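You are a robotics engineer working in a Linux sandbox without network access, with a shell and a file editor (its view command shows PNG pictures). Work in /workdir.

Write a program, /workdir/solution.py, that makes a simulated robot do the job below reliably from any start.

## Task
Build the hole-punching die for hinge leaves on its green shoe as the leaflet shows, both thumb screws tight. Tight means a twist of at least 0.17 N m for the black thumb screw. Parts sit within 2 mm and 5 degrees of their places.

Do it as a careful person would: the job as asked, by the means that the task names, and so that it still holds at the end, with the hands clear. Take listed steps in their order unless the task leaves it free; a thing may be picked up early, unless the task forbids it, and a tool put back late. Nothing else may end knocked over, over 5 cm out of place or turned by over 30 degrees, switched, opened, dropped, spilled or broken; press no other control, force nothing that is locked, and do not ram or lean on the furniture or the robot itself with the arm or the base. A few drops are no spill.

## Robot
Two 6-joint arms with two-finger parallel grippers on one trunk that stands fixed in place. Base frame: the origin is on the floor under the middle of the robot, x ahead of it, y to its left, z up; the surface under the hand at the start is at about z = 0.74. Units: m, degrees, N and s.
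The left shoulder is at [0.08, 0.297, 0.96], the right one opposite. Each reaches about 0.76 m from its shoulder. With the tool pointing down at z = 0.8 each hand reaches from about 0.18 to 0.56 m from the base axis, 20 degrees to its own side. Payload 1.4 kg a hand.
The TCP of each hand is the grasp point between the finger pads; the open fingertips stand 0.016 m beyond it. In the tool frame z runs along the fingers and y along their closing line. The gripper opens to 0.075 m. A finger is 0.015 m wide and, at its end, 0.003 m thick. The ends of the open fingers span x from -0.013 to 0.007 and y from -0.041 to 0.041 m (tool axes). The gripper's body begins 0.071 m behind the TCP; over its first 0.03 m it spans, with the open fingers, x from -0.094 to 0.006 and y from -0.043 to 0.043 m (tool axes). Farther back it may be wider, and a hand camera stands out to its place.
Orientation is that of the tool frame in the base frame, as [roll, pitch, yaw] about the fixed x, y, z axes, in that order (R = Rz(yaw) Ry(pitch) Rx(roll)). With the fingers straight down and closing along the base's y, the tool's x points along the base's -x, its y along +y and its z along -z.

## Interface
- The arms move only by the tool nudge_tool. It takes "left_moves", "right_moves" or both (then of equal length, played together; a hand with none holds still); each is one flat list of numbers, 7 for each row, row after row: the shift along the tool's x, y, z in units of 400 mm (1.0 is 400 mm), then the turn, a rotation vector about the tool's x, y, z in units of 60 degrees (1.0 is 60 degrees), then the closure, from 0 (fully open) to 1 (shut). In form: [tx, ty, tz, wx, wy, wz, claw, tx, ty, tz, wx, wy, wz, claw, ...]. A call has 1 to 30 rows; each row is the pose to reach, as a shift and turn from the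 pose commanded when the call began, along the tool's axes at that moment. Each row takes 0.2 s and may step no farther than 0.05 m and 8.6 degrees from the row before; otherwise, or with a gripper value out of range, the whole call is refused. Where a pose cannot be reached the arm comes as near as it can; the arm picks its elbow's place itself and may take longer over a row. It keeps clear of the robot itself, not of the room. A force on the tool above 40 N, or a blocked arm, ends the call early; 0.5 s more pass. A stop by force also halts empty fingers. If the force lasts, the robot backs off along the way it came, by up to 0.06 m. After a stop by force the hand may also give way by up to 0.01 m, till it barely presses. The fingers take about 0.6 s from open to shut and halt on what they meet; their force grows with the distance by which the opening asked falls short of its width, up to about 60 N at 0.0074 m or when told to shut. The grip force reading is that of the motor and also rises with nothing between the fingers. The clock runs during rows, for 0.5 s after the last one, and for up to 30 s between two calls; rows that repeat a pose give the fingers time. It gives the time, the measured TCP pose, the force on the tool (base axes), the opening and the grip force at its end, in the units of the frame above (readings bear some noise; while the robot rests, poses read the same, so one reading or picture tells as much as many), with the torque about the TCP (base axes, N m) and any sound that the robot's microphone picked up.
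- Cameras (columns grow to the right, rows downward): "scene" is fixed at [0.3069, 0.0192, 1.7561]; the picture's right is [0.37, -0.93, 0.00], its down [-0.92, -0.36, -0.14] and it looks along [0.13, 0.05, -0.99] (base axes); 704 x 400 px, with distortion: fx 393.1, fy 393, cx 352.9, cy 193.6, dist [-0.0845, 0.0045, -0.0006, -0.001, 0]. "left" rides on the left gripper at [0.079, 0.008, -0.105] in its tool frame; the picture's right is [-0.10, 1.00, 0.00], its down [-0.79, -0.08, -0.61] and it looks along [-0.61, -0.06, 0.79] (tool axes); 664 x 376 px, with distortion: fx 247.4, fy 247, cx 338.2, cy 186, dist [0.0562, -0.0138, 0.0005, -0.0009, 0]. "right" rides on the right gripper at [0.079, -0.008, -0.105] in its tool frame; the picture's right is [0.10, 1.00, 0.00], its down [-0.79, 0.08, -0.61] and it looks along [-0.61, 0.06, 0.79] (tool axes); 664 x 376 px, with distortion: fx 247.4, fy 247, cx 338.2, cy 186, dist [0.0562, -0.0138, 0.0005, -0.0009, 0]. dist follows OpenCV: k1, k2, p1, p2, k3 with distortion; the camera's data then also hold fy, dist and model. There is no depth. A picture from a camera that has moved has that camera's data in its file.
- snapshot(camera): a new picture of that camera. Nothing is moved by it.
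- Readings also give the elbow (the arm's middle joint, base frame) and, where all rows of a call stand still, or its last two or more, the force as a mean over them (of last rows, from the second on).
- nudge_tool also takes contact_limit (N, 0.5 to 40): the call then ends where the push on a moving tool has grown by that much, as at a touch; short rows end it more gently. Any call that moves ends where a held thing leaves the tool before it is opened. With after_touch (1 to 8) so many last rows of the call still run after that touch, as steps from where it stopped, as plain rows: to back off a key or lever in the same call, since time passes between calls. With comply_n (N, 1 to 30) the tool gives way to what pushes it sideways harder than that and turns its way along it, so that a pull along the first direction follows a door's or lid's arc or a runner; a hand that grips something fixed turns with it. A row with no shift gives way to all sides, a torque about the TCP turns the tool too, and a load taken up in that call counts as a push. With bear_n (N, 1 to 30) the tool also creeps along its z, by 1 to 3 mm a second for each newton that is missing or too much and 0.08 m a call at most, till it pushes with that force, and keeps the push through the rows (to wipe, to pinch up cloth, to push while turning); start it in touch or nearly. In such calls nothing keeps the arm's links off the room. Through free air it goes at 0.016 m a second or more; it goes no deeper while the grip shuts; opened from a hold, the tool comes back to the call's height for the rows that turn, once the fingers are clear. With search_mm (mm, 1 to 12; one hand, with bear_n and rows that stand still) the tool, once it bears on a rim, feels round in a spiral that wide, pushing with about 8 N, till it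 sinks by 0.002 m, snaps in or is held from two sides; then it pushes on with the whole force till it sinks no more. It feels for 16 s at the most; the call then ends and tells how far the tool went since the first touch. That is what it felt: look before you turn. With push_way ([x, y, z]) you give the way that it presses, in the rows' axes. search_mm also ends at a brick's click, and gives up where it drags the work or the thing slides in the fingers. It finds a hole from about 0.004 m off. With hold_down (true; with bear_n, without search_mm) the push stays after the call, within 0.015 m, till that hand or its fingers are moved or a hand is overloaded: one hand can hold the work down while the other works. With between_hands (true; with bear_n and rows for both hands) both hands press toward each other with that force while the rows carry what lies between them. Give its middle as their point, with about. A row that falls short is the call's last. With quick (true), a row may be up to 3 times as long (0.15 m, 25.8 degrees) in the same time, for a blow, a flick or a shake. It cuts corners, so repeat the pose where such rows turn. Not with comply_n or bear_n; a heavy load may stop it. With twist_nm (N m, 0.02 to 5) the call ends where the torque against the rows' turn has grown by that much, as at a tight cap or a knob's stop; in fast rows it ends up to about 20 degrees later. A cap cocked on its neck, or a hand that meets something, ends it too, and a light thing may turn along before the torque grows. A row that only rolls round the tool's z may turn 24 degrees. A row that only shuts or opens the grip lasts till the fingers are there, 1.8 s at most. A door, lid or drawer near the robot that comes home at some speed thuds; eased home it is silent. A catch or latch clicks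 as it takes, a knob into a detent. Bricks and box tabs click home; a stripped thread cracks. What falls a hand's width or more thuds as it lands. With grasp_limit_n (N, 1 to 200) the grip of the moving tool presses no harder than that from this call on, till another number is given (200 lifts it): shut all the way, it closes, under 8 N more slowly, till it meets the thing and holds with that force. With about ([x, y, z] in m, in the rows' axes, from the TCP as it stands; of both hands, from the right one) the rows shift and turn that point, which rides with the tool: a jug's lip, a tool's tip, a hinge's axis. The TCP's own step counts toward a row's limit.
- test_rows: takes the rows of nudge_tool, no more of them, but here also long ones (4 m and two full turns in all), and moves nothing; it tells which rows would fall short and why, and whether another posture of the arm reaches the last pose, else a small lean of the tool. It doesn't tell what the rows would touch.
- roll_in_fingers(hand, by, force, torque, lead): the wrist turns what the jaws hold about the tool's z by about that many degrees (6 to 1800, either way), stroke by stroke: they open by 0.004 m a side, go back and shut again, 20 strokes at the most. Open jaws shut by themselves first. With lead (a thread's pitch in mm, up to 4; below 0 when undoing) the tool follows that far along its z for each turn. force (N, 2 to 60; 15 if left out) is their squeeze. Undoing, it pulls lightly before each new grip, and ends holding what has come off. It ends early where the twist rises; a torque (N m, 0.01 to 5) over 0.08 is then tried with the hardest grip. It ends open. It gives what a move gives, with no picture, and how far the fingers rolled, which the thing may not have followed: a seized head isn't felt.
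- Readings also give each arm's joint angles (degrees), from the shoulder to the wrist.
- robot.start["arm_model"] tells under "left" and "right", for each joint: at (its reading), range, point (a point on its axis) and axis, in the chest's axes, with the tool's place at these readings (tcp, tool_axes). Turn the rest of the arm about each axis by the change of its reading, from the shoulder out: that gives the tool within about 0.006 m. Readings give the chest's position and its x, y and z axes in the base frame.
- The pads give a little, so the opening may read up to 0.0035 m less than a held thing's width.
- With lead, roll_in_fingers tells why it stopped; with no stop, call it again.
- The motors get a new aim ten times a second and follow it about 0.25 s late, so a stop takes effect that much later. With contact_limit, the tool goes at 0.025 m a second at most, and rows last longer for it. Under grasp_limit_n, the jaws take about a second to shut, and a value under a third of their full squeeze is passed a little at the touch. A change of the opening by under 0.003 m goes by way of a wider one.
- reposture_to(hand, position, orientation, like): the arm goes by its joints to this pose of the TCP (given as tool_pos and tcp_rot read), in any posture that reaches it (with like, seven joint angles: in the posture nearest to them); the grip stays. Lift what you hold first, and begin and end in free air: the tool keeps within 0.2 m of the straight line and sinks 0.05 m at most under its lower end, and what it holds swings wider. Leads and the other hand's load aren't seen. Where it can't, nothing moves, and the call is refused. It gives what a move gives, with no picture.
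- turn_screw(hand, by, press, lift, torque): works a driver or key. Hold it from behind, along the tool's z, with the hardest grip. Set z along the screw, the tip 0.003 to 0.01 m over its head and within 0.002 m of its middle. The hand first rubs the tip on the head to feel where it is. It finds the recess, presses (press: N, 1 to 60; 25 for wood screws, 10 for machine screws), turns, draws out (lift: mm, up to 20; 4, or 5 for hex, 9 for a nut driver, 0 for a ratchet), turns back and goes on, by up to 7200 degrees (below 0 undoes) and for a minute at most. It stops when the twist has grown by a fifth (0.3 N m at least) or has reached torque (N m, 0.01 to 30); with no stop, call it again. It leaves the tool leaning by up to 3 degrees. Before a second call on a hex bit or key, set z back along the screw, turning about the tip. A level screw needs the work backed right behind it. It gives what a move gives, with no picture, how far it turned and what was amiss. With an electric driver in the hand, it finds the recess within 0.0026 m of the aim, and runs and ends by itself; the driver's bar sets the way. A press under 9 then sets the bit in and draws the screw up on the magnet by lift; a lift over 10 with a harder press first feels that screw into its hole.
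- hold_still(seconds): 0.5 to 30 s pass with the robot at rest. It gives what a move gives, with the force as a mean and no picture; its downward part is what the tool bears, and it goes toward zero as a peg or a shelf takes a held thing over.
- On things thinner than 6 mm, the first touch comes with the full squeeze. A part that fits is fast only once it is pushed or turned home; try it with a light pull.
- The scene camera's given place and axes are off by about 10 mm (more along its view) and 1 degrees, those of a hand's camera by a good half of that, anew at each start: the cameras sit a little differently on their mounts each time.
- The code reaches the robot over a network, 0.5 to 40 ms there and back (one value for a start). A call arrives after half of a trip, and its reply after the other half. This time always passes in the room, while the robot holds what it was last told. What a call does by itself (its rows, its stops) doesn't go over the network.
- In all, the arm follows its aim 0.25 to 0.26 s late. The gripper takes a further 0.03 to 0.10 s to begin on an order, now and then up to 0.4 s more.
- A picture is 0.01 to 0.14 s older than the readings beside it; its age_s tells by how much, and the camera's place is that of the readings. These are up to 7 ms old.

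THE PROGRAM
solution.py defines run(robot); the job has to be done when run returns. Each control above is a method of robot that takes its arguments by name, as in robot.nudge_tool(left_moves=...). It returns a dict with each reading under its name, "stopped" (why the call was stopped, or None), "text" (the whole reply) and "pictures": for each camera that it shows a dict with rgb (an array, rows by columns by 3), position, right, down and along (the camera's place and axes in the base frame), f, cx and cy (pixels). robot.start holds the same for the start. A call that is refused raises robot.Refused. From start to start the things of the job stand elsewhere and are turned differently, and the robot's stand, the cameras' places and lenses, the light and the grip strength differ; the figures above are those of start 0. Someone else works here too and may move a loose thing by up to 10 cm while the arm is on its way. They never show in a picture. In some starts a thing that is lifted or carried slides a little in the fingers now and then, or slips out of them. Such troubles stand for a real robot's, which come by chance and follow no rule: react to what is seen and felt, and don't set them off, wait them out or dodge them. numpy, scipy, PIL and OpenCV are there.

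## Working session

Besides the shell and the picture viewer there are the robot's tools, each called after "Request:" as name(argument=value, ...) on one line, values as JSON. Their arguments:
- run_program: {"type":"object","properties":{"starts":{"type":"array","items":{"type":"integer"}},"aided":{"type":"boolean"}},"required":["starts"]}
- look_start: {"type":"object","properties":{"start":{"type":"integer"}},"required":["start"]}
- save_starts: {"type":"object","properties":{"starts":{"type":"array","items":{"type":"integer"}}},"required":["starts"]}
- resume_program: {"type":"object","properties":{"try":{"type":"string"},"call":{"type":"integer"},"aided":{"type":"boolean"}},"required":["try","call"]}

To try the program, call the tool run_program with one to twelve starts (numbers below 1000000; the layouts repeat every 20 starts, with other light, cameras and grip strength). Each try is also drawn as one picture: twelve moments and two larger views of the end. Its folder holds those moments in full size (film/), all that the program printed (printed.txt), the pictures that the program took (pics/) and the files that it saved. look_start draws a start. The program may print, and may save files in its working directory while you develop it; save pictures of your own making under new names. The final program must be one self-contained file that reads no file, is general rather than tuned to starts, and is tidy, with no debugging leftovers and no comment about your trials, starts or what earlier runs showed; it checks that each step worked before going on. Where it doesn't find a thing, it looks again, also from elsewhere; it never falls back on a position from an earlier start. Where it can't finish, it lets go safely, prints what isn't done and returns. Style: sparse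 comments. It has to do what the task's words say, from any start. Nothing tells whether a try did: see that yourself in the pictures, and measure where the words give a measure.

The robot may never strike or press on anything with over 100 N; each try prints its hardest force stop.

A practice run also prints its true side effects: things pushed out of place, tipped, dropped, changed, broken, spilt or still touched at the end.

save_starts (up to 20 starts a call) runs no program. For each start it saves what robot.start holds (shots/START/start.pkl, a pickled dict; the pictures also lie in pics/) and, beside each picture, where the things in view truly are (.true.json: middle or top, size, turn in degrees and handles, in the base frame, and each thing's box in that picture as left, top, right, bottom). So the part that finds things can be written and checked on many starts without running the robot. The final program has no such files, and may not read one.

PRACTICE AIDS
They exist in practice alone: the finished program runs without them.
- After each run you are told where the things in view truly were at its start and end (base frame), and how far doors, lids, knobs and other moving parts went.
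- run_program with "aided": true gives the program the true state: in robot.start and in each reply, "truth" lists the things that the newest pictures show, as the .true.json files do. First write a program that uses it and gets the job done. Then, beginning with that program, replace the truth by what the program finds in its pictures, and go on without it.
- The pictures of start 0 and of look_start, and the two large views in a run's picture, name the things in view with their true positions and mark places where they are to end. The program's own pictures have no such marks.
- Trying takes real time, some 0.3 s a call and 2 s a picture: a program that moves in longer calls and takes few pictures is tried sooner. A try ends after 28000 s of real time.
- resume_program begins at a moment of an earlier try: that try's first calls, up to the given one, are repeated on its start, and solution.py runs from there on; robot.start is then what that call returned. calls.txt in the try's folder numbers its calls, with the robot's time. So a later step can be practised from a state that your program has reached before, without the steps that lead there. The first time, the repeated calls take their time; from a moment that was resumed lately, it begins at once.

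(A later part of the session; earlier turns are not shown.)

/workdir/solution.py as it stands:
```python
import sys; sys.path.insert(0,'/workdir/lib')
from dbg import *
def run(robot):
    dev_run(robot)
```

```bash
cd /workdir; awk '/checkpoint dowel at -46/{f=1} f{print} /checkpoint die plate/{exit}' runs/033_start101/out.txt | cut -c1-190; awk '/checkpoint bush at -26/{f=1} f{print} /checkpoint pillar at 72/{exit}' runs/033_start100/out.txt | grep -v look | cut -c1-170
```

```text
[checkpoint dowel at -46 mm: call 108 t=172.2 cpu=18]
 172 TAKE die plate [ 0.402 -0.191  0.758] lean 0.2 arm 1 cost 11.91 1.56 tilt 30.17
 176    look [0.73] die plate [ 0.401 -0.19   0.758] lean 0.1
 180    lower [ 0.3 -0.1 -0.3]
 180    look [0.74] die plate [ 0.402 -0.19   0.758] lean 0.1
 181    grip 39.60
 183    look [0.77] foot [-0.   0.1 21.1] axis [30.2  0.1] sd [0.2 0.1 0.2]
 183  PUT cost 2.55 True foot [-0.   0.1 21.1] axis [30.2  0.1] sd [0.2 0.1 0.2]
 198    look [0.78 0.90] foot [ 0.2  0.1 20.7] axis [30.3  0.2] sd [0.2 0.1 0.2]
 201    poised [ 1.0 -1.6  0.1] -6.92 cocked 0.42 trim [ 0.2 -0.1 -0.3  0.2  0.1  0.2] tops [  0.2  46.2   0.7 -46.3]
 205    poised [ 1.0 -0.4 -0.3] -16.74 cocked 0.85 trim [ 0.2  0.2 -0.3  0.3  0.1  0.1] tops [  0.2  46.2   0.7 -46.3]
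 208    poised [ 1.0  0.0 -0.4] -8.95 cocked 0.39 trim [ 0.2  0.3 -0.5  0.5 -0.1 -0.0] tops [  0.2  46.2   0.7 -46.3]
 212    poised [-1.2  0.6  0.0] -10.01 cocked 0.46 trim [ 0.2  0.3 -0.6  0.5 -0.1 -0.1] tops [  0.2  46.2   0.7 -46.3]
 216    poised [-1.8 -0.8  0.1] -11.88 cocked 0.43 trim [ 0.1  0.4 -0.7  0.5 -0.1 -0.0] tops [  0.2  46.2   0.7 -46.3]
 219    poised [-1.0 -0.3  0.1] -12.69 cocked 0.45 trim [ 0.1  0.5 -0.6  0.3 -0.1 -0.0] tops [  0.2  46.2   0.7 -46.3]
 220    landed [-1.4  0.0  0.2] 2.09 aim [ 0.0  0.0  0.0]
 222    pressed [-0.6  0.8  0.1] 2.05 [ 0.950  0.600  0.750]
 224    pressed [-0.8  1.1  0.2] 2.60 [-4.8 -3.6  1.7]
 225    pressed [-0.6  1.8  0.2] 6.10 [ 1.9  0.9  3.0]
 225    look [0.30 0.28] foot [-0.6  0.1 21.1] axis [28.5  0.1] sd [0.2 0.1 0.2]
 225    look [0.76 0.85] foot [-0.4  0.1 20.6] axis [25.9 -0. ] sd [0.1 0.1 0.2]
 225    ends 4.90 3.74
 228    look [0.77 0.85] foot [-0.5  0.1 20.7] axis [25.7 -0.1] sd [0.1 0.1 0.2]
 232    poised [ 0.4 -0.2 -0.4] -7.11 cocked 0.44 trim [ 0.0  0.1 -0.5  0.5 -0.0 -0.3] tops [  0.4  46.6   0.7 -45.8]
 236    poised [ 3.0  0.7  0.0] -5.57 cocked 0.52 trim [ 0.1 -0.2 -0.1  0.5 -0.0 -0.1] tops [  0.4  46.6   0.7 -45.8]
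 239    poised [-0.4 -1.2  0.1] -11.14 cocked 0.40 trim [ 0.2 -0.3  0.1  0.3 -0.0 -0.1] tops [  0.4  46.6   0.7 -45.8]
 242    poised [ 1.3 -2.0  0.1] -8.49 cocked 0.58 trim [ 0.3 -0.3 -0.0  0.3  0.1  0.0] tops [  0.4  46.6   0.7 -45.8]
 246    poised [-2.0 -0.1 -0.1] -1.00 cocked 0.04 trim [ 0.2 -0.2 -0.2  0.5  0.1 -0.0] tops [  0.4  46.6   0.7 -45.8]
 249    poised [ 1.4  1.2  0.0] -0.29 cocked 0.01 trim [ 0.2 -0.4 -0.0  0.4  0.0 -0.0] tops [  0.4  46.6   0.7 -45.8]
 252    poised [-2.2 -2.5  0.0] 2.10 cocked 0.25 trim [ 0.2 -0.5 -0.2  0.5  0.1  0.0] tops [  0.4  46.6   0.7 -45.8]
 252    landed [-2.4 -2.7  0.1] 2.10 aim [ 0.3  0.2  0.0]
 254    pressed [ 1.3  1.0  0.1] -8.37 [-5.4 -3.9 -3.6]
 255    pressed [-1.1 -1.1  0.1] -7.04 [-6.8 -4.9 -3.2]
 257    pressed [-2.9 -2.8  0.1] -3.28 [-0.7 -0.7 -2.5]
 261 TROUBLE  the hand has met something
 261  PUT cost 24.07 [ 0.403 -0.197  0.759] foot [-0.5  0.1 20.7] axis [25.7 -0.1] sd [0.1 0.1 0.2]
 280    look [0.73 0.79] foot [ 1.2  0.2 24.3] axis [28.3  0.2] sd [0.2 0.1 0.2]
 287    look [0.74 0.77] die plate [ 0.404 -0.198  0.758] lean 0.4
 287 TAKE die plate [ 0.404 -0.198  0.758] lean 0.4 arm 1 cost 13.37 1.58 tilt 29.87
 291    look [0.75] die plate [ 0.404 -0.198  0.758] lean 0.4
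 294    lower [-0.5 -0.8  0.5]
 294    look [0.74] die plate [ 0.404 -0.198  0.758] lean 0.3
 296    grip 39.70
 298    look [0.72] foot [-1.1  0.1 23.2] axis [30.1 -0.1] sd [0.2 0.1 0.2]
 298  PUT cost 2.63 True foot [-1.1  0.1 23.2] axis [30.1 -0.1] sd [0.2 0.1 0.2]
 312    look [0.77 0.89] foot [-0.9  0.1 22.9] axis [30.2  0. ] sd [0.2 0.1 0.2]
 315    poised [ 0.4 -1.2 -0.3] -10.98 cocked 0.46 trim [ 0.0  0.2 -0.2  0.2 -0.1 -0.1] tops [  0.1  46.1   0.2 -46.1]
 319    poised [-3.0 -1.8  0.2] -4.98 cocked 0.11 trim [ 0.1  0.2 -0.6  0.1  0.0 -0.0] tops [  0.1  46.1   0.2 -46.1]
 322    poised [ 1.0 -0.8 -0.0] -16.84 cocked 0.94 trim [ 0.1  0.4 -0.6  0.1  0.1  0.0] tops [  0.1  46.1   0.2 -46.1]
 326    poised [ 1.8 -0.0 -0.1] -13.06 cocked 0.73 trim [ 0.2  0.4 -0.4 -0.0  0.1  0.0] tops [  0.1  46.1   0.2 -46.1]
 329    poised [ 1.1 -0.5 -0.0] -3.83 cocked 0.21 trim [ 0.2  0.2 -0.3 -0.1  0.2  0.1] tops [  0.1  46.1   0.2 -46.1]
 332    landed [ 1.7  0.0 -0.0] 0.15 aim [ 0.0  0.0  0.0]
 334    pressed [ 2.5  1.0  0.0] -0.14 [ 4.6  2.6  5.5]
 335    pressed [ 2.8  1.5  0.0] 0.07 [ 3.0  1.4  6.6]
 337    pressed [ 2.6  1.8  0.1] 0.12 [ 3.9  2.4  8.0]
 340    look [0.76 0.86] foot [-0.9  0.1 22.7] axis [30.4  0. ] sd [0.2 0.1 0.2]
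 344    poised [ 1.5 -2.0 -0.0] -14.30 cocked 0.66 trim [ 0.2  0.4 -0.1  0.0 -0.0  0.2] tops [  0.2  46.2   0.3 -46.4]
 347    poised [ 0.9  0.4 -0.4] -10.11 cocked 0.46 trim [ 0.2  0.1  0.2 -0.3 -0.0 -0.0] tops [  0.2  46.2   0.3 -46.4]
 350    poised [ 0.1 -0.4 -0.0] -12.59 cocked 0.75 trim [ 0.3  0.3  0.0 -0.2  0.0 -0.0] tops [  0.2  46.2   0.3 -46.4]
 352    landed [-1.5 -1.4  0.0] 8.13 aim [-0.1  0.1  0.0]
 352    look [0.76 0.74] foot [-0.9  0.  22.7] axis [30.4  0.1] sd [0.2 0.1 0.2]
 352    ends 7.48 0.14
 355    pushed [-0.3  2.1 -1.2] [  4.4   2.0  11.1]
 356    look [0.76 0.78] foot [-0.8 -0.  22.5] axis [30.6  0.1] sd [0.2 0.1 0.2]
 356    seen [-0.2  0.1  0.1] 16.92
 359    look [0.76 0.84] die plate [0.496 0.072 0.762] lean 0.3
 359    left at [ 0.8 -0.1  0.0] 0.32
[checkpoint die plate at 0 mm: call 212 t=359.4 cpu=24]
[checkpoint bush at -26 mm: call 231 t=347.7 cpu=23]
 348 TAKE pillar [0.53  0.318 0.748] lean 0.3 arm 0 cost 0.78 0.18 tilt 14.79
 357    lower [ 1.6  0.3  1.1]
 359    grip 10.90
 361  PUT cost 0.25 True foot [26.   0.  85.1] axis [17.5  0. ] sd [0.8 0.2 0.8]
 374    landed [ 4.9 -4.1 -0.0] -11.64 aim [ 0.0  0.0  0.0] trim [-1.9  1.1  0.0]
 375    seen [-3.6  0.8 -0.0] -13.42
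 378    landed [-1.3 -0.5 -0.0] 2.99 aim [ 0.0 -0.1 -0.0] trim [-1.9  1.1  0.0]
 379    pressed [-1.3 -1.1 -0.0] 4.27 [-2.2  1.6  4.2]
 383    pushed [ 8.6 -3.9 11.7] [-1.6  0.2 14.6]
 384    seen [ 0.3 -0.7 -0.0] 4.37
 387    landed [ 9.0 -8.0 -0.0] -11.01 aim [-0.2  0.4 -0.0] trim [-1.3  1.3  0.0]
 388    seen [ 1.9 -4.2 -0.0] -10.89
 392    landed [-0.8 -0.2 -0.0] 1.17 aim [-0.2  0.4 -0.0] trim [-1.3  1.3  0.0]
 393    pressed [-1.4 -0.7 -0.0] 6.60 [ 0.2  0.5  4.2]
 397    pushed [12.2 -5.7  9.4] [-2.7  0.3 15.8]
 398    seen [ 2.0 -1.7 -0.0] 7.01
 401    landed [-3.0 -0.7 -0.0] 2.47 aim [-0.2  0.4 -0.0] trim [-1.1  1.5  0.0]
 404    landed [-2.8 -0.7 -0.0] 2.18 aim [-0.2  0.4 -0.0] trim [-0.1  2.0  0.0]
 407    landed [11.5 -3.1 -0.0] -9.07 aim [-0.2  0.4 -0.0] trim [ 0.9  2.4  0.0]
 408    seen [14.2 -1.8 -0.0] -10.46
 412    landed [-0.1 -0.0 -0.0] 2.59 aim [-0.2  0.4 -0.0] trim [ 0.9  2.4  0.0]
 413    pressed [-0.8  0.0 -0.0] 6.67 [ 0.4  0.5  3.7]
 416    pushed [11.1 -3.1  9.9] [-2.9  0.3 13.3]
 417    seen [ 3.3 -1.8 -0.0] 6.20
 421    landed [11.0 -3.7 -0.0] -9.74 aim [-0.2  0.4 -0.0] trim [ 0.9  2.5  0.0]
 422    seen [ 2.3  1.8 -0.0] -9.38
 424 TROUBLE  the pillar does not go in
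 424  PUT cost 10.54 True foot [70.5 -1.3 59.8] axis [55.6 -2.1] sd [0.3 0.2 0.4]
 441    landed [ 7.9 -2.7 -0.0] -7.65 aim [ 0.0  0.0  0.0] trim [ 0.9  2.5  0.0]
 442    seen [ 7.6 -0.0 -0.0] -10.37
 445    landed [ 8.0 -4.2 -0.0] -9.15 aim [ 0.1 -0.1  0.0] trim [ 0.9  2.5  0.0]
 446    seen [ 8.2 -3.6 -0.0] -10.17
 450    landed [-0.1 -0.4 -0.0] 0.14 aim [ 0.1 -0.1  0.0] trim [ 0.9  2.5  0.0]
 451    pressed [-0.7  0.6 -0.0] 6.92 [ 0.8  0.9  4.6]
 454    pushed [ 6.1 -6.4  9.1] [-1.4  1.5 12.9]
 455    seen [ 0.5 -0.6 -0.0] 7.42
 459    landed [ 7.3 -2.7 -0.0] -9.05 aim [-0.2  0.4  0.0] trim [ 1.0  2.7  0.0]
 460    seen [ 8.1 -2.5 -0.0] -10.07
 463    landed [ 0.1  0.2 -0.0] 2.12 aim [-0.2  0.4  0.0] trim [ 1.0  2.7  0.0]
 465    pressed [-0.7  1.8 -0.0] 7.07 [ 0.1  0.3  4.1]
 468    pushed [ 5.8 -4.4  9.4] [-0.9  1.0 12.4]
 469    seen [ 0.5 -0.2 -0.0] 6.84
 472    landed [-0.2  0.2 -0.0] 0.82 aim [-0.5  0.4 -0.0] trim [ 0.9  2.8  0.0]
 474    pressed [-0.9  2.0 -0.0] 6.03 [ 0.6  0.5  4.2]
 477    pushed [ 6.7 -4.9 10.6] [-4.0  0.9 11.0]
 478    seen [ 0.9 -1.6 -0.0] 7.05
 481    left at [ 0.1 -0.2  0.7] 0.16
[checkpoint pillar at 72 mm: call 329 t=480.9 cpu=28]
```

```bash
cd /workdir; ls; ls w | head -80; wc -l src/*.py; cat lib/final.py; diff -rq src w/src_033
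```

```text
lib
pics
resume.txt
runs
shots
solution.py
src
start0
states
w
a.png
b.png
bias.py
campose.pkl
ck.py
cmds.py
det.py
dev_solution.py
ds.py
ds1.pkl
ds1.py
ds2.py
ds3.py
ds4.py
ds5.py
ds6.py
e1.py
e2.py
e3.py
e33.py
ekf0.py
err.py
err2.py
final.py
finger.npy
finger.py
finger2.py
g1.py
kin0.py
land.py
lay.py
lead.py
leaf.png
map.py
mass.pkl
mass.py
mem.py
mem2.py
mkworlds.py
mock.py
o1.txt
o2.txt
off.py
ortho.py
p1.txt
p2.txt
pl.py
plan0.py
plan1.py
prof.py
q4.py
rect.py
s.sh
scenes0.png
scenes1.png
scenes2.png
scenes3.png
selfc.py
selfc2.py
shoe.py
short.py
src_019
src_023
src_027
src_028
src_029
src_030
src_031
src_031b
src_032
src_033
steps.py
sv.out
sv.py
sv_016_start1.pkl
sv_016_start12.pkl
sv_016_start17.pkl
sv_016_start7.pkl
sv_017_start20.pkl
sv_017_start22.pkl
   385 src/a_geo.py
   429 src/b_see.py
   340 src/c_arm.py
   265 src/d_find.py
   264 src/e_plan.py
  1058 src/f_job.py
  2741 total
import sys; sys.path.insert(0,'/workdir/lib'); import build,re
t=''.join(l for l in build.text().splitlines(True) if not l.rstrip().endswith('# DEV'))
assert 'dev(' not in t; compile(t,'solution.py','exec'); open('/workdir/w/final.py','w').write(t); print(len(t.splitlines()),'lines')
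```

```bash
cd /workdir; sed -n 1,420p src/f_job.py
```

```text
# ---------------------------------------------------------------- the job

# Kind, its places along the shoe (mm), the height of its foot there (mm), and the kind that guides it in.
STEPS = [('dowel', (46, -46), -17, 'shoe'), ('die plate', (0,), 0, 'dowel'), ('bush', (0, 26, -26), 0, 'die plate'),
         ('pillar', (72, -72), -17, 'shoe'), ('spring', (72, -72), 0, 'pillar'), ('punch plate', (0,), 46, 'pillar'),
         ('punch', (0, 26, -26), 23.3, 'punch plate'), ('top plate', (0,), 56, 'pillar'), ('screw', (46, -46), 56, 'top plate')]
# Poses of the left hand (point, heading, tilt); the right hand's are their mirror images.
PARK = ((.27, .40, .98), 10, 0)
SURVEY = [((.27, .37, .95), 5, -12), ((.46, .38, .92), 0, 0), ((.41, .20, .95), 40, 0), ((.44, .13, .925), -20, 1),
          ((.36, .22, .95), -60, 0), ((.30, .115, .935), -20, -10)]
PATCHES = corners((.66, .27, .47), (.42, .21, 0, -.21, -.42), (TABLE,))
LIKED_SPOTS = [(.36, 0), (.4, .18), (.4, -.18), (.3, .32), (.3, -.32)]
SEEN = .3
HOP = 10
LIFT = .03
POISE = .01
ENTERED = 3.5 * MM
SCREW_HOME = 51 * MM
STROKE = 6
TIGHT = .28


def mirrored(arm, pose, shift=0):
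    point, heading, tilt = pose
    return (np.array(point) + shift) * [1, arm.side, 1], tool_axes(heading * arm.side, tilt)


def hover_of(body):
    return .02 if body.shape.round else .028


def cocked(body):
    """How much higher a plate stands at its upper guide hole than at its middle."""
    return abs(body.pose()[1][2, 1]) * .41 * body.shape.length


class Place:
    """Where a part can rest: on a point of a base, to which it sinks from the top of its guides."""

    def __init__(self, base, point, turn=EYE, guides=()):
        self.base, self.point, self.turn, self.guides = base, np.array(point), turn, guides

    def home(self):
        return self.base.point(*self.point), self.base.R @ self.turn

    def tops(self):
        p = self.home()[0]
        return np.array([g.point(z=g.shape.height) if g.shape.round else g.point(*self.point[:2], g.shape.height)
                         for g in self.guides] or [p])

    def entry(self):
        tops = self.tops()
        if len(tops) == 2:
            return np.r_[tops[:, :2].mean(0), tops[:, 2].max()], yawed(wrap(bearing(tops[0] - tops[1]) - 90, 180))
        return tops[0], self.home()[1]

    def station(self, body):
        p, R = self.home()
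        return Station(body, p, R, self.entry()[0][2] - p[2] + hover_of(body), False, bool(self.guides))

    def admit(self, body):
        """Counts a part as seated if it is seen to be home."""
        miss = body.p - self.home()[0]
        if norm(miss[:2]) < 3 * MM + .02 * self.point[2] and miss[2] < 2 * MM:
            body.tie(self.base, self.point, [1.2, 1.2, .3 + max(-miss[2] / MM - 2, 0)], 1)
            body.seat = self
        return body.seat is self

    def depth(self, body):
        return self.entry()[0][2] - body.point()[2]

    def aimed(self, body, aim, like, depth=None):
        """The tool pose that brings a part, off by aim, to a depth under the entry, or else a little beyond its home."""
        (p, R), depth = (self.home(), 3 * MM) if depth is None else (self.entry(), depth)
        return carrying(body, p + aim * [1, 1, 0] - depth * UP, rot(aim * UP) @ R, like)

    def offset(self, body):
        """Shift and yaw of a part from the entry."""
        (p, R, _), (top, turn) = body.pose(), self.entry()
        return np.r_[(p - top)[:2], wrap(bearing(R[:, 0]) - bearing(turn[:, 0]), 180) * DEG * (not body.shape.round)]


def on_table(world, X):
    """Whether points lie among the fixtures, and so well away from the table's edges."""
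    points = np.vstack([placed(b.shape.points, b.p, b.R) for b in world.bodies if b.kind in FIXTURES])
    return (np.minimum(X - points.min(0), points.max(0) - X)[..., :2] > [0, .03]).all(-1)


def table_stands(body, turns):
    """Clear spots of the table, well within reach, for a part that is turned in each of these ways."""
    shape, shoe = body.shape, body.world.all('shoe')[0]
    relief = Relief(body.world.lying(but=body))
    spots = corners(np.arange(.26, .6, .02), np.arange(-.36, .37, .02), (TABLE,))
    spots = spots[on_table(body.world, spots)]
    spine = np.outer(np.linspace(-.5, .5, 9), EYE[1]) * (0 if shape.round else shape.length)
    margin = .025 + (shape.reach if shape.round else shape.width / 2)
    places = []
    for R in turns:
        free = spots[relief.height(spots[:, None] + spine @ R.T, margin).max(1) < TABLE + MM]
        for k in sorted({norm(free[:, :2] - liked, axis=1).argmin() for liked in LIKED_SPOTS if len(free)}):
            places.append(Place(shoe, (free[k] + shape.resting(R) - shoe.p) @ shoe.R, R))
    return places


def stands_for(body):
    """Places where a part can be put down for a while: on the tray, in the rack or on the table."""
    world, shape = body.world, body.shape
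    relief = Relief(world.lying(but=body))
    rack, tray = (world.all(kind)[0] for kind in ('rack', 'tray'))
    if shape.round:
        places = [Place(rack, hole, guides=[rack]) for hole in holes_for(shape)]
        turns = [EYE] if shape.even and shape.radius > shape.height / 5 else []
        if lean(body.pose()[1][:, 2]) > 30 or body.holder:
            turns += list(shape.laid(Relief([]), np.zeros((8, 3)), np.arange(0, 360, 45))[1])
    else:
        places, turns = [Place(tray, (x * MM, 0, 0)) for x in range(-80, 81, 20)], yawed([0, 45, 90, 135])
    free = [s for s in places if relief.height(placed(shape.lines[:, :3], *s.home()), .012).max() < s.base.p[2] + 3 * MM]
    return free + table_stands(body, turns)


class Hunt:
    """Guesses at how far a hole lies from where it is seen (shift and yaw). Each miss rules some of them out."""

    def __init__(self, random, capture, span=0.):
        self.capture, self.span = capture, span
        self.guesses = random.normal(size=(450, 3)) * [.7 * MM, .7 * MM, .35 * DEG * (span > 0)]
        self.guesses[::3] *= 2.4
        self.weights = np.ones(450)
        self.aim = np.zeros(3)

    def distance(self, a, b):
        d = abs(a - b)
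        return np.hypot(d[..., 0] + self.span * d[..., 2], d[..., 1])

    def chance(self, offset):
        return np.exp(-(self.distance(offset[..., None, :], self.guesses) / self.capture) ** 3)

    def missed(self, offset):
        self.weights *= 1 - .8 * self.chance(offset)
        self.aim = self.guesses[(self.chance(self.guesses) @ self.weights).argmax()]


def carrying(body, p, R, like):
    """The tool pose near the orientation like that brings the held body to a pose."""
    if body.shape.round:
        turn = rot(swing(like @ body.R[:, 2], R[:, 2])) @ like
    else:
        turn = R @ yawed(180 * ((like @ body.R)[:, 1] @ R[:, 1] < 0)) @ body.R.T
    return p - turn @ body.p, turn


class Job:
    def __init__(self, robot):
        self.robot, self.world = robot, World()
        self.arms = [Arm(robot, self.world, name) for name in ('left', 'right')]
        self.grasps = {kind: (Grasps.of_round if SHAPES[kind].round else Grasps.of_plate)(SHAPES[kind]) for kind, *_ in STEPS}
        self.shoe = None
        self.traces, self.leads, self.patches = [], [], list(PATCHES)
        self.suspects, self.centred = set(), False
        self.setbacks, self.detours, self.patience = 0, 0, 40

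    def other(self, arm):
        return self.arms[arm is self.arms[0]]

    # Going about

    def relief(self, floor=.04):
        return Relief(self.world.lying(), floor=TABLE + floor)

    def regain(self, arm):
        """Lifts an arm whose commanded pose is not known, and gives it a known one."""
        if arm.adrift:
            if self.gap(arm, [arm.state.q]) < ARM_GAP:
                self.back_off(min(self.arms, key=lambda one: (bool(one.held), -one.tool()[0][2]))
                              if self.setbacks % 3 else arm)
            p, R, _ = arm.tool()
            top = raised(arm, self.relief(), p, R)
            if top[2] > p[2] + .005:
                arm.follow(arm.line((top, R, .015)), 0)
            arm.anchor()

    def back_off(self, arm):
        """Takes a hand a little way from the other arm, as far as the things leave it room."""
        p, R, _ = arm.tool()
        shifts = .04 * corners((-1, 0, 1), (-1, 0, 1), (0, 1))
        free = np.all([depth_in(self.relief(), placed(outer_points(arm), p + t * shifts, R), 6 * MM) < 0 for t in (.3, .6, 1)], 0)
        shifts = shifts[free & (joint_room(arm.angles(p + shifts, np.tile(R, (len(shifts), 1, 1)))) > 2)]
        if len(shifts):
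            best = max(shifts, key=lambda shift: self.gap(arm, [arm.angles(p + shift, R)]))
            arm.follow(arm.line((p + best, R, .015)), 0)

    def route(self, arm, p, R):
        relief, (p0, R0, _) = self.relief(), arm.tool()
        gap = .025 + .1 * (arm.held.shape.reach if arm.held else 0)
        top = raised(arm, relief, p0, R0, gap)
        start, goal = (way_out(arm, relief, top, R0), R0), (raised(arm, relief, p, R, gap), R)
        path = arm.line((top, R0, .02), (*start, .01)) + crossing(arm, relief, start, goal, gap)
        return path + arm.line((p, R, .02), state=arm.joints_for(*goal))

    def gap(self, arm, path):
        other = self.other(arm)
        return gap_between(spheres_along(arm, path), spheres_along(other, [other.state.q])).min()

    def travel(self, arm, p, R, onward=()):
        """Takes a hand over the things to a pose, with the other arm out of its way there and onward."""
        self.regain(arm)
        path = self.route(arm, p, R)
        if self.gap(arm, path + list(onward)) < ARM_GAP:
            self.park(self.other(arm))
        arm.follow(path, 2)

    def park(self, arm):
        self.regain(arm)
        arm.follow(self.route(arm, *mirrored(arm, PARK)), 0)

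    def rise(self, arm, gap=.012):
        p, R, _ = arm.tool()
        arm.follow(arm.line((raised(arm, self.relief(), p, R, gap), R, .012)), 2)

    def lower(self, arm, p, R):
        """Brings a hand straight down to a pose, anew while it ends too far off."""
        trim = np.zeros(6)
        for slack in np.array([0, 0, .3, .6, 1, 1.5]) * MM:
            trim = trim + .5 * arm.follow(arm.approach(p, R), 2, trim).clip(-.6, .6)
            miss = arm.tool()[0] - p
            dev('print', '   lower', miss / MM)  # DEV
            if norm(miss[:2]) < 2 * MM + slack and -2 * MM - slack < miss[2] < 1.2 * MM + slack:
                return
        self.rise(arm)
        raise Trouble('the hand does not get down to the part')

    # Seeing

    def look(self, arms, focus=None):
        """Takes in a picture from each of these hands. Returns the best share seen of the focus, which is fitted last."""
        views = [arm.look() for arm in arms]
        for view in views:
            self.world.fit([view], [b for b in self.world.bodies if b is not focus])
        if focus:
            self.world.fit(views, [focus])
        dev('views', views, focus)  # DEV
        return max(view.share(focus) for view in views)

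    def sweep(self, shift):
        """Pictures of the whole table from both hands."""
        views = []
        for arm in self.arms:
            own = []
            for pose in SURVEY:
                arm.follow(between([arm.state.q, arm.joints_for(*mirrored(arm, pose, shift)).q], 6.5), 2)
                own.append(arm.look())
            arm.follow(between([arm.state.q, arm.joints_for(*mirrored(arm, PARK)).q], 6.5), 0)
            arm.calibrate_mount(own)
            views += own
        return sorted(views, key=lambda view: -colour_match('shoe', view.image.values()[:int(view.gripper_row):4, ::4]).sum())

    def survey(self):
        for arm in self.arms:
            arm.reposture(arm.joints_for(*mirrored(arm, PARK)).q)
        for shift in ((0, 0, 0), (-.03, .04, .01), (-.02, -.02, -.02)):
            views = self.sweep(np.array(shift))
            if self.find_fixture('shoe', views, np.arange(-30, 31, 6)):
                yaw = bearing(self.world.all('shoe')[0].R[:, 0])
                if all([self.find_fixture(kind, views, yaws) for kind, yaws in
                        (('rack', [yaw]), ('tray', [yaw]), ('leaflet', np.arange(-28, 29, 4)))]):
                    break
        else:
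            raise Trouble('the shoe, the rack, the tray and the leaflet are not all to be seen')
        self.shoe = self.world.all('shoe')[0]
        self.find_parts(Search(self.world, views), SURE)
        if {'dowel', 'pillar'} & set(self.missing()):
            self.traces.append(self.world.all('rack')[0].p)
        self.seek()
        dev('checkpoint', self, 'survey')  # DEV

    def find_fixture(self, kind, views, yaws):
        """The shoe, which sets the frame, is first sought in single views, as the arms' errors are not yet known."""
        first = kind == 'shoe'
        for chosen in [[view] for view in views[:3]] if first else [views]:
            found = [] if self.world.all(kind) else Search(self.world, chosen).fixture(kind, yaws)
            dev('print', kind, [f[0] for f in found[:2]])  # DEV
            if found and found[0][0] > .15:
                p, R = found[0][2:]
                clearness = lambda view: Search(self.world, [view]).edges(kind, p[None], R[None], 4)[0]
                ordered = chosen + [v for v in views if v not in chosen] if first else sorted(views, key=clearness)[::-1]
                self.world.add(kind, p, R, *(([25, 25, .01], [.01, .01, 3]) if first else ([3.5, 3.5, .3], [.3, .3, .5])))
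                self.refit(ordered)
        return bool(self.world.all(kind))

    def refit(self, views):
        for view in views:
            view.arm.wander(np.full(6, 10.))
            self.world.fit([view], self.world.bodies)
        for arm in self.arms:
            arm.wander(np.full(6, 10.))

    def missing(self):
        return [kind for kind, places, *_ in STEPS for _ in places[len(self.world.all(kind)):]]

    def find_parts(self, search, sure):
        """Adds the missing parts that a search finds. Faint finds are noted for a closer look."""
        known = len(self.world.bodies)
        search.parts(self.missing(), sure)
        self.leads += search.leads
        if len(self.world.bodies) > known:
            self.refit(search.views)
        for body in self.world.bodies[known:][::-1]:
            dev('print', ' found', body, body.certainty(search.views))  # DEV
            if self.world.has_room(body.shape, body.middle(), body):
                self.settle(body)
            else:
                self.world.bodies.remove(body)
        dev('views', search.views, None)  # DEV

    def seek(self, kind=None, least=FAIR):
        """Looks from nearby for the missing parts, or for one of a kind: where any was lost or glimpsed, then all over."""
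        for _ in range(2 * len(PATCHES)):
            wanted = [k for k in self.missing() if kind in (k, None)]
            leads = [(value, k, at) for value, k, at in self.leads if value > least and k in wanted and self.world.has_room(SHAPES[k], at)]
            if not wanted or not (self.traces or leads or self.patches):
                break
            if self.traces:
                self.examine(self.traces.pop(0), 4, .145, SURE)
            elif leads:
                _, glimpsed, middle = max(leads, key=lambda lead: lead[0])
                self.leads = [lead for lead in self.leads if norm(lead[2] - middle) > .03]
                self.examine(middle, 3, .07, least + .05)
                self.world.doubts.append((glimpsed, middle))
            else:
                self.examine(self.patches.pop(0), 2, .145, SURE)
        self.traces.clear()

    def examine(self, middle, count, half, sure):
        dev('print', 'SEEK', self.missing(), middle, count)  # DEV
        views = self.peer(middle, count)
        self.world.all('rack')[0].loosen([1, 1, 0], 0)
        self.refit(views)
        self.find_parts(Search(self.world, views, middle, (half, half), count > 2), sure)

    def peer(self, target, count):
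        """Pictures of a patch from several sides."""
        options = [(arm, *option) for arm in self.arms for option in zip(*vantages(arm, self.relief(.08), target, 55, .26)[:4])]
        ways = np.array([unit(eye - target) for *_, eye, _ in options])
        cost = np.array([cost + 2 * (1 - in_sight(self.world, eye, target[None] + .02 * UP, [])) if cost < 5 else cost + 2
                         for *_, eye, cost in options])
        views = []
        for _ in range(min(3 * count, len(options))):
            k = cost.argmin()
            arm, p, R = options[k][:3]
            cost += 4 * np.exp(8 * (ways @ ways[k] - 1))
            if len(views) < count and arm.allows([arm.joints_for(p, R).q]):
                self.travel(arm, p, R)
                views.append(arm.look())
        return views

    def settle(self, body):
        """Takes in that a round part stands in the rack, or stands or lies on what is under it."""
        shape = body.shape
        if not shape.round:
            return
        for rack in self.world.all('rack'):
            for hole in holes_for(shape):
                if lean(body.R[:, 2]) < 20 and norm((rack.point(*hole) - body.p) * [1, 1, .3]) < 6 * MM:
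                    body.loosen([.5, .5, 8], .5)
                    return body.tie(rack, hole, [.8, .8, .2], 4)
        middle, angle = body.middle(), lean(body.R[:, 2])
        under = Relief([b for b in self.world.lying() if not b.shape.round], middle, (.06, .06), MM)
        if abs(angle - 90) < 45:
            p, R = (x[0] for x in shape.laid(under, middle[None], bearing(body.R[None, :, 2])))
            height, rest = (p + R @ shape.centre)[2], lean(R[:, 2])
            near = abs(angle - rest) < 16 and -12 * MM < middle[2] - height < 5 * MM
        else:
            height, rest = under.height(middle) + shape.height / 2, 180 * (angle > 90)
            near = abs(angle - rest) < 9 and abs(middle[2] - height) < 4 * MM
        if near:
            body.loosen([.5, .5, 2], 2)
            body.rest_at(height, rest)

    def watch(self, worker, targets, path):
        """Brings the other hand to where its camera sees the work from the side. Tells whether there is such a place."""
        arm, target = self.other(worker), targets.mean(0)
        self.regain(arm)
        p, R, eyes, cost, centres = vantages(arm, self.relief(), target, 30, .15)
        own, now = worker.camera()[0] - target, arm.camera()
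        across = lambda eye: 3 * (unit(eye - target) @ unit(own)) ** 2
        hands = worker.solids(State(path[-1], worker.state.lag, worker.state.opening, np.zeros(3)))
        sight = lambda eye: in_sight(self.world, eye, targets, hands)
        C = (target - now[0]) @ now[1]
        if (norm(C) < .27 and abs(C[0]) < .8 * C[2] and -.6 < C[1] / C[2] < 0 and across(now[0]) < 1.3
                and self.gap(worker, path) > ARM_GAP and sight(now[0]) > .75 and not self.setbacks):
            return True
        cost = self.shaken(cost + across(eyes) + NO_WAY * (gap_between(centres, spheres_along(worker, path)) < ARM_GAP + .01))
        best = [k for k in np.argsort(cost)[:40 * len(targets) // 6] if cost[k] < NO_WAY]
        for k in sorted(best, key=lambda k: cost[k] + 6 * (1 - sight(eyes[k])))[:6]:
            try:
                route = self.route(arm, p[k], R[k])
            except Trouble:
                continue
            if self.gap(arm, route) > ARM_GAP and arm.allows(route[-1:]):
                arm.follow(route, 2)
                return True
        return False

    def eyes_on(self, worker, points, path):
        rings = points[:, None] + circle(0, 0, 2 * MM, 8 * MM, 6)[:, :3]
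        return [worker] + [self.other(worker)] * self.watch(worker, rings.reshape(-1, 3), path)

    # Taking

    def take(self, body, arm, grasp):
        """Grips a part with the tool at the given pose in the part's frame."""
        pose = lambda: (body.point(*grasp[0]), body.R @ grasp[1])
        p, R = pose()
        opening = Station(body, body.p, body.R, 0, True).opening(p, R)
        arm.set_opening(opening)
        self.travel(arm, raised(arm, self.relief(), p, R), R, [arm.joints_for(p, R).q])
        body.loosen([1.5, 1.5, .1], [.1, .1, 1])
        if 0 <= self.look([arm], body) < SEEN and not self.world.doubted(body.kind, body.middle()):
```

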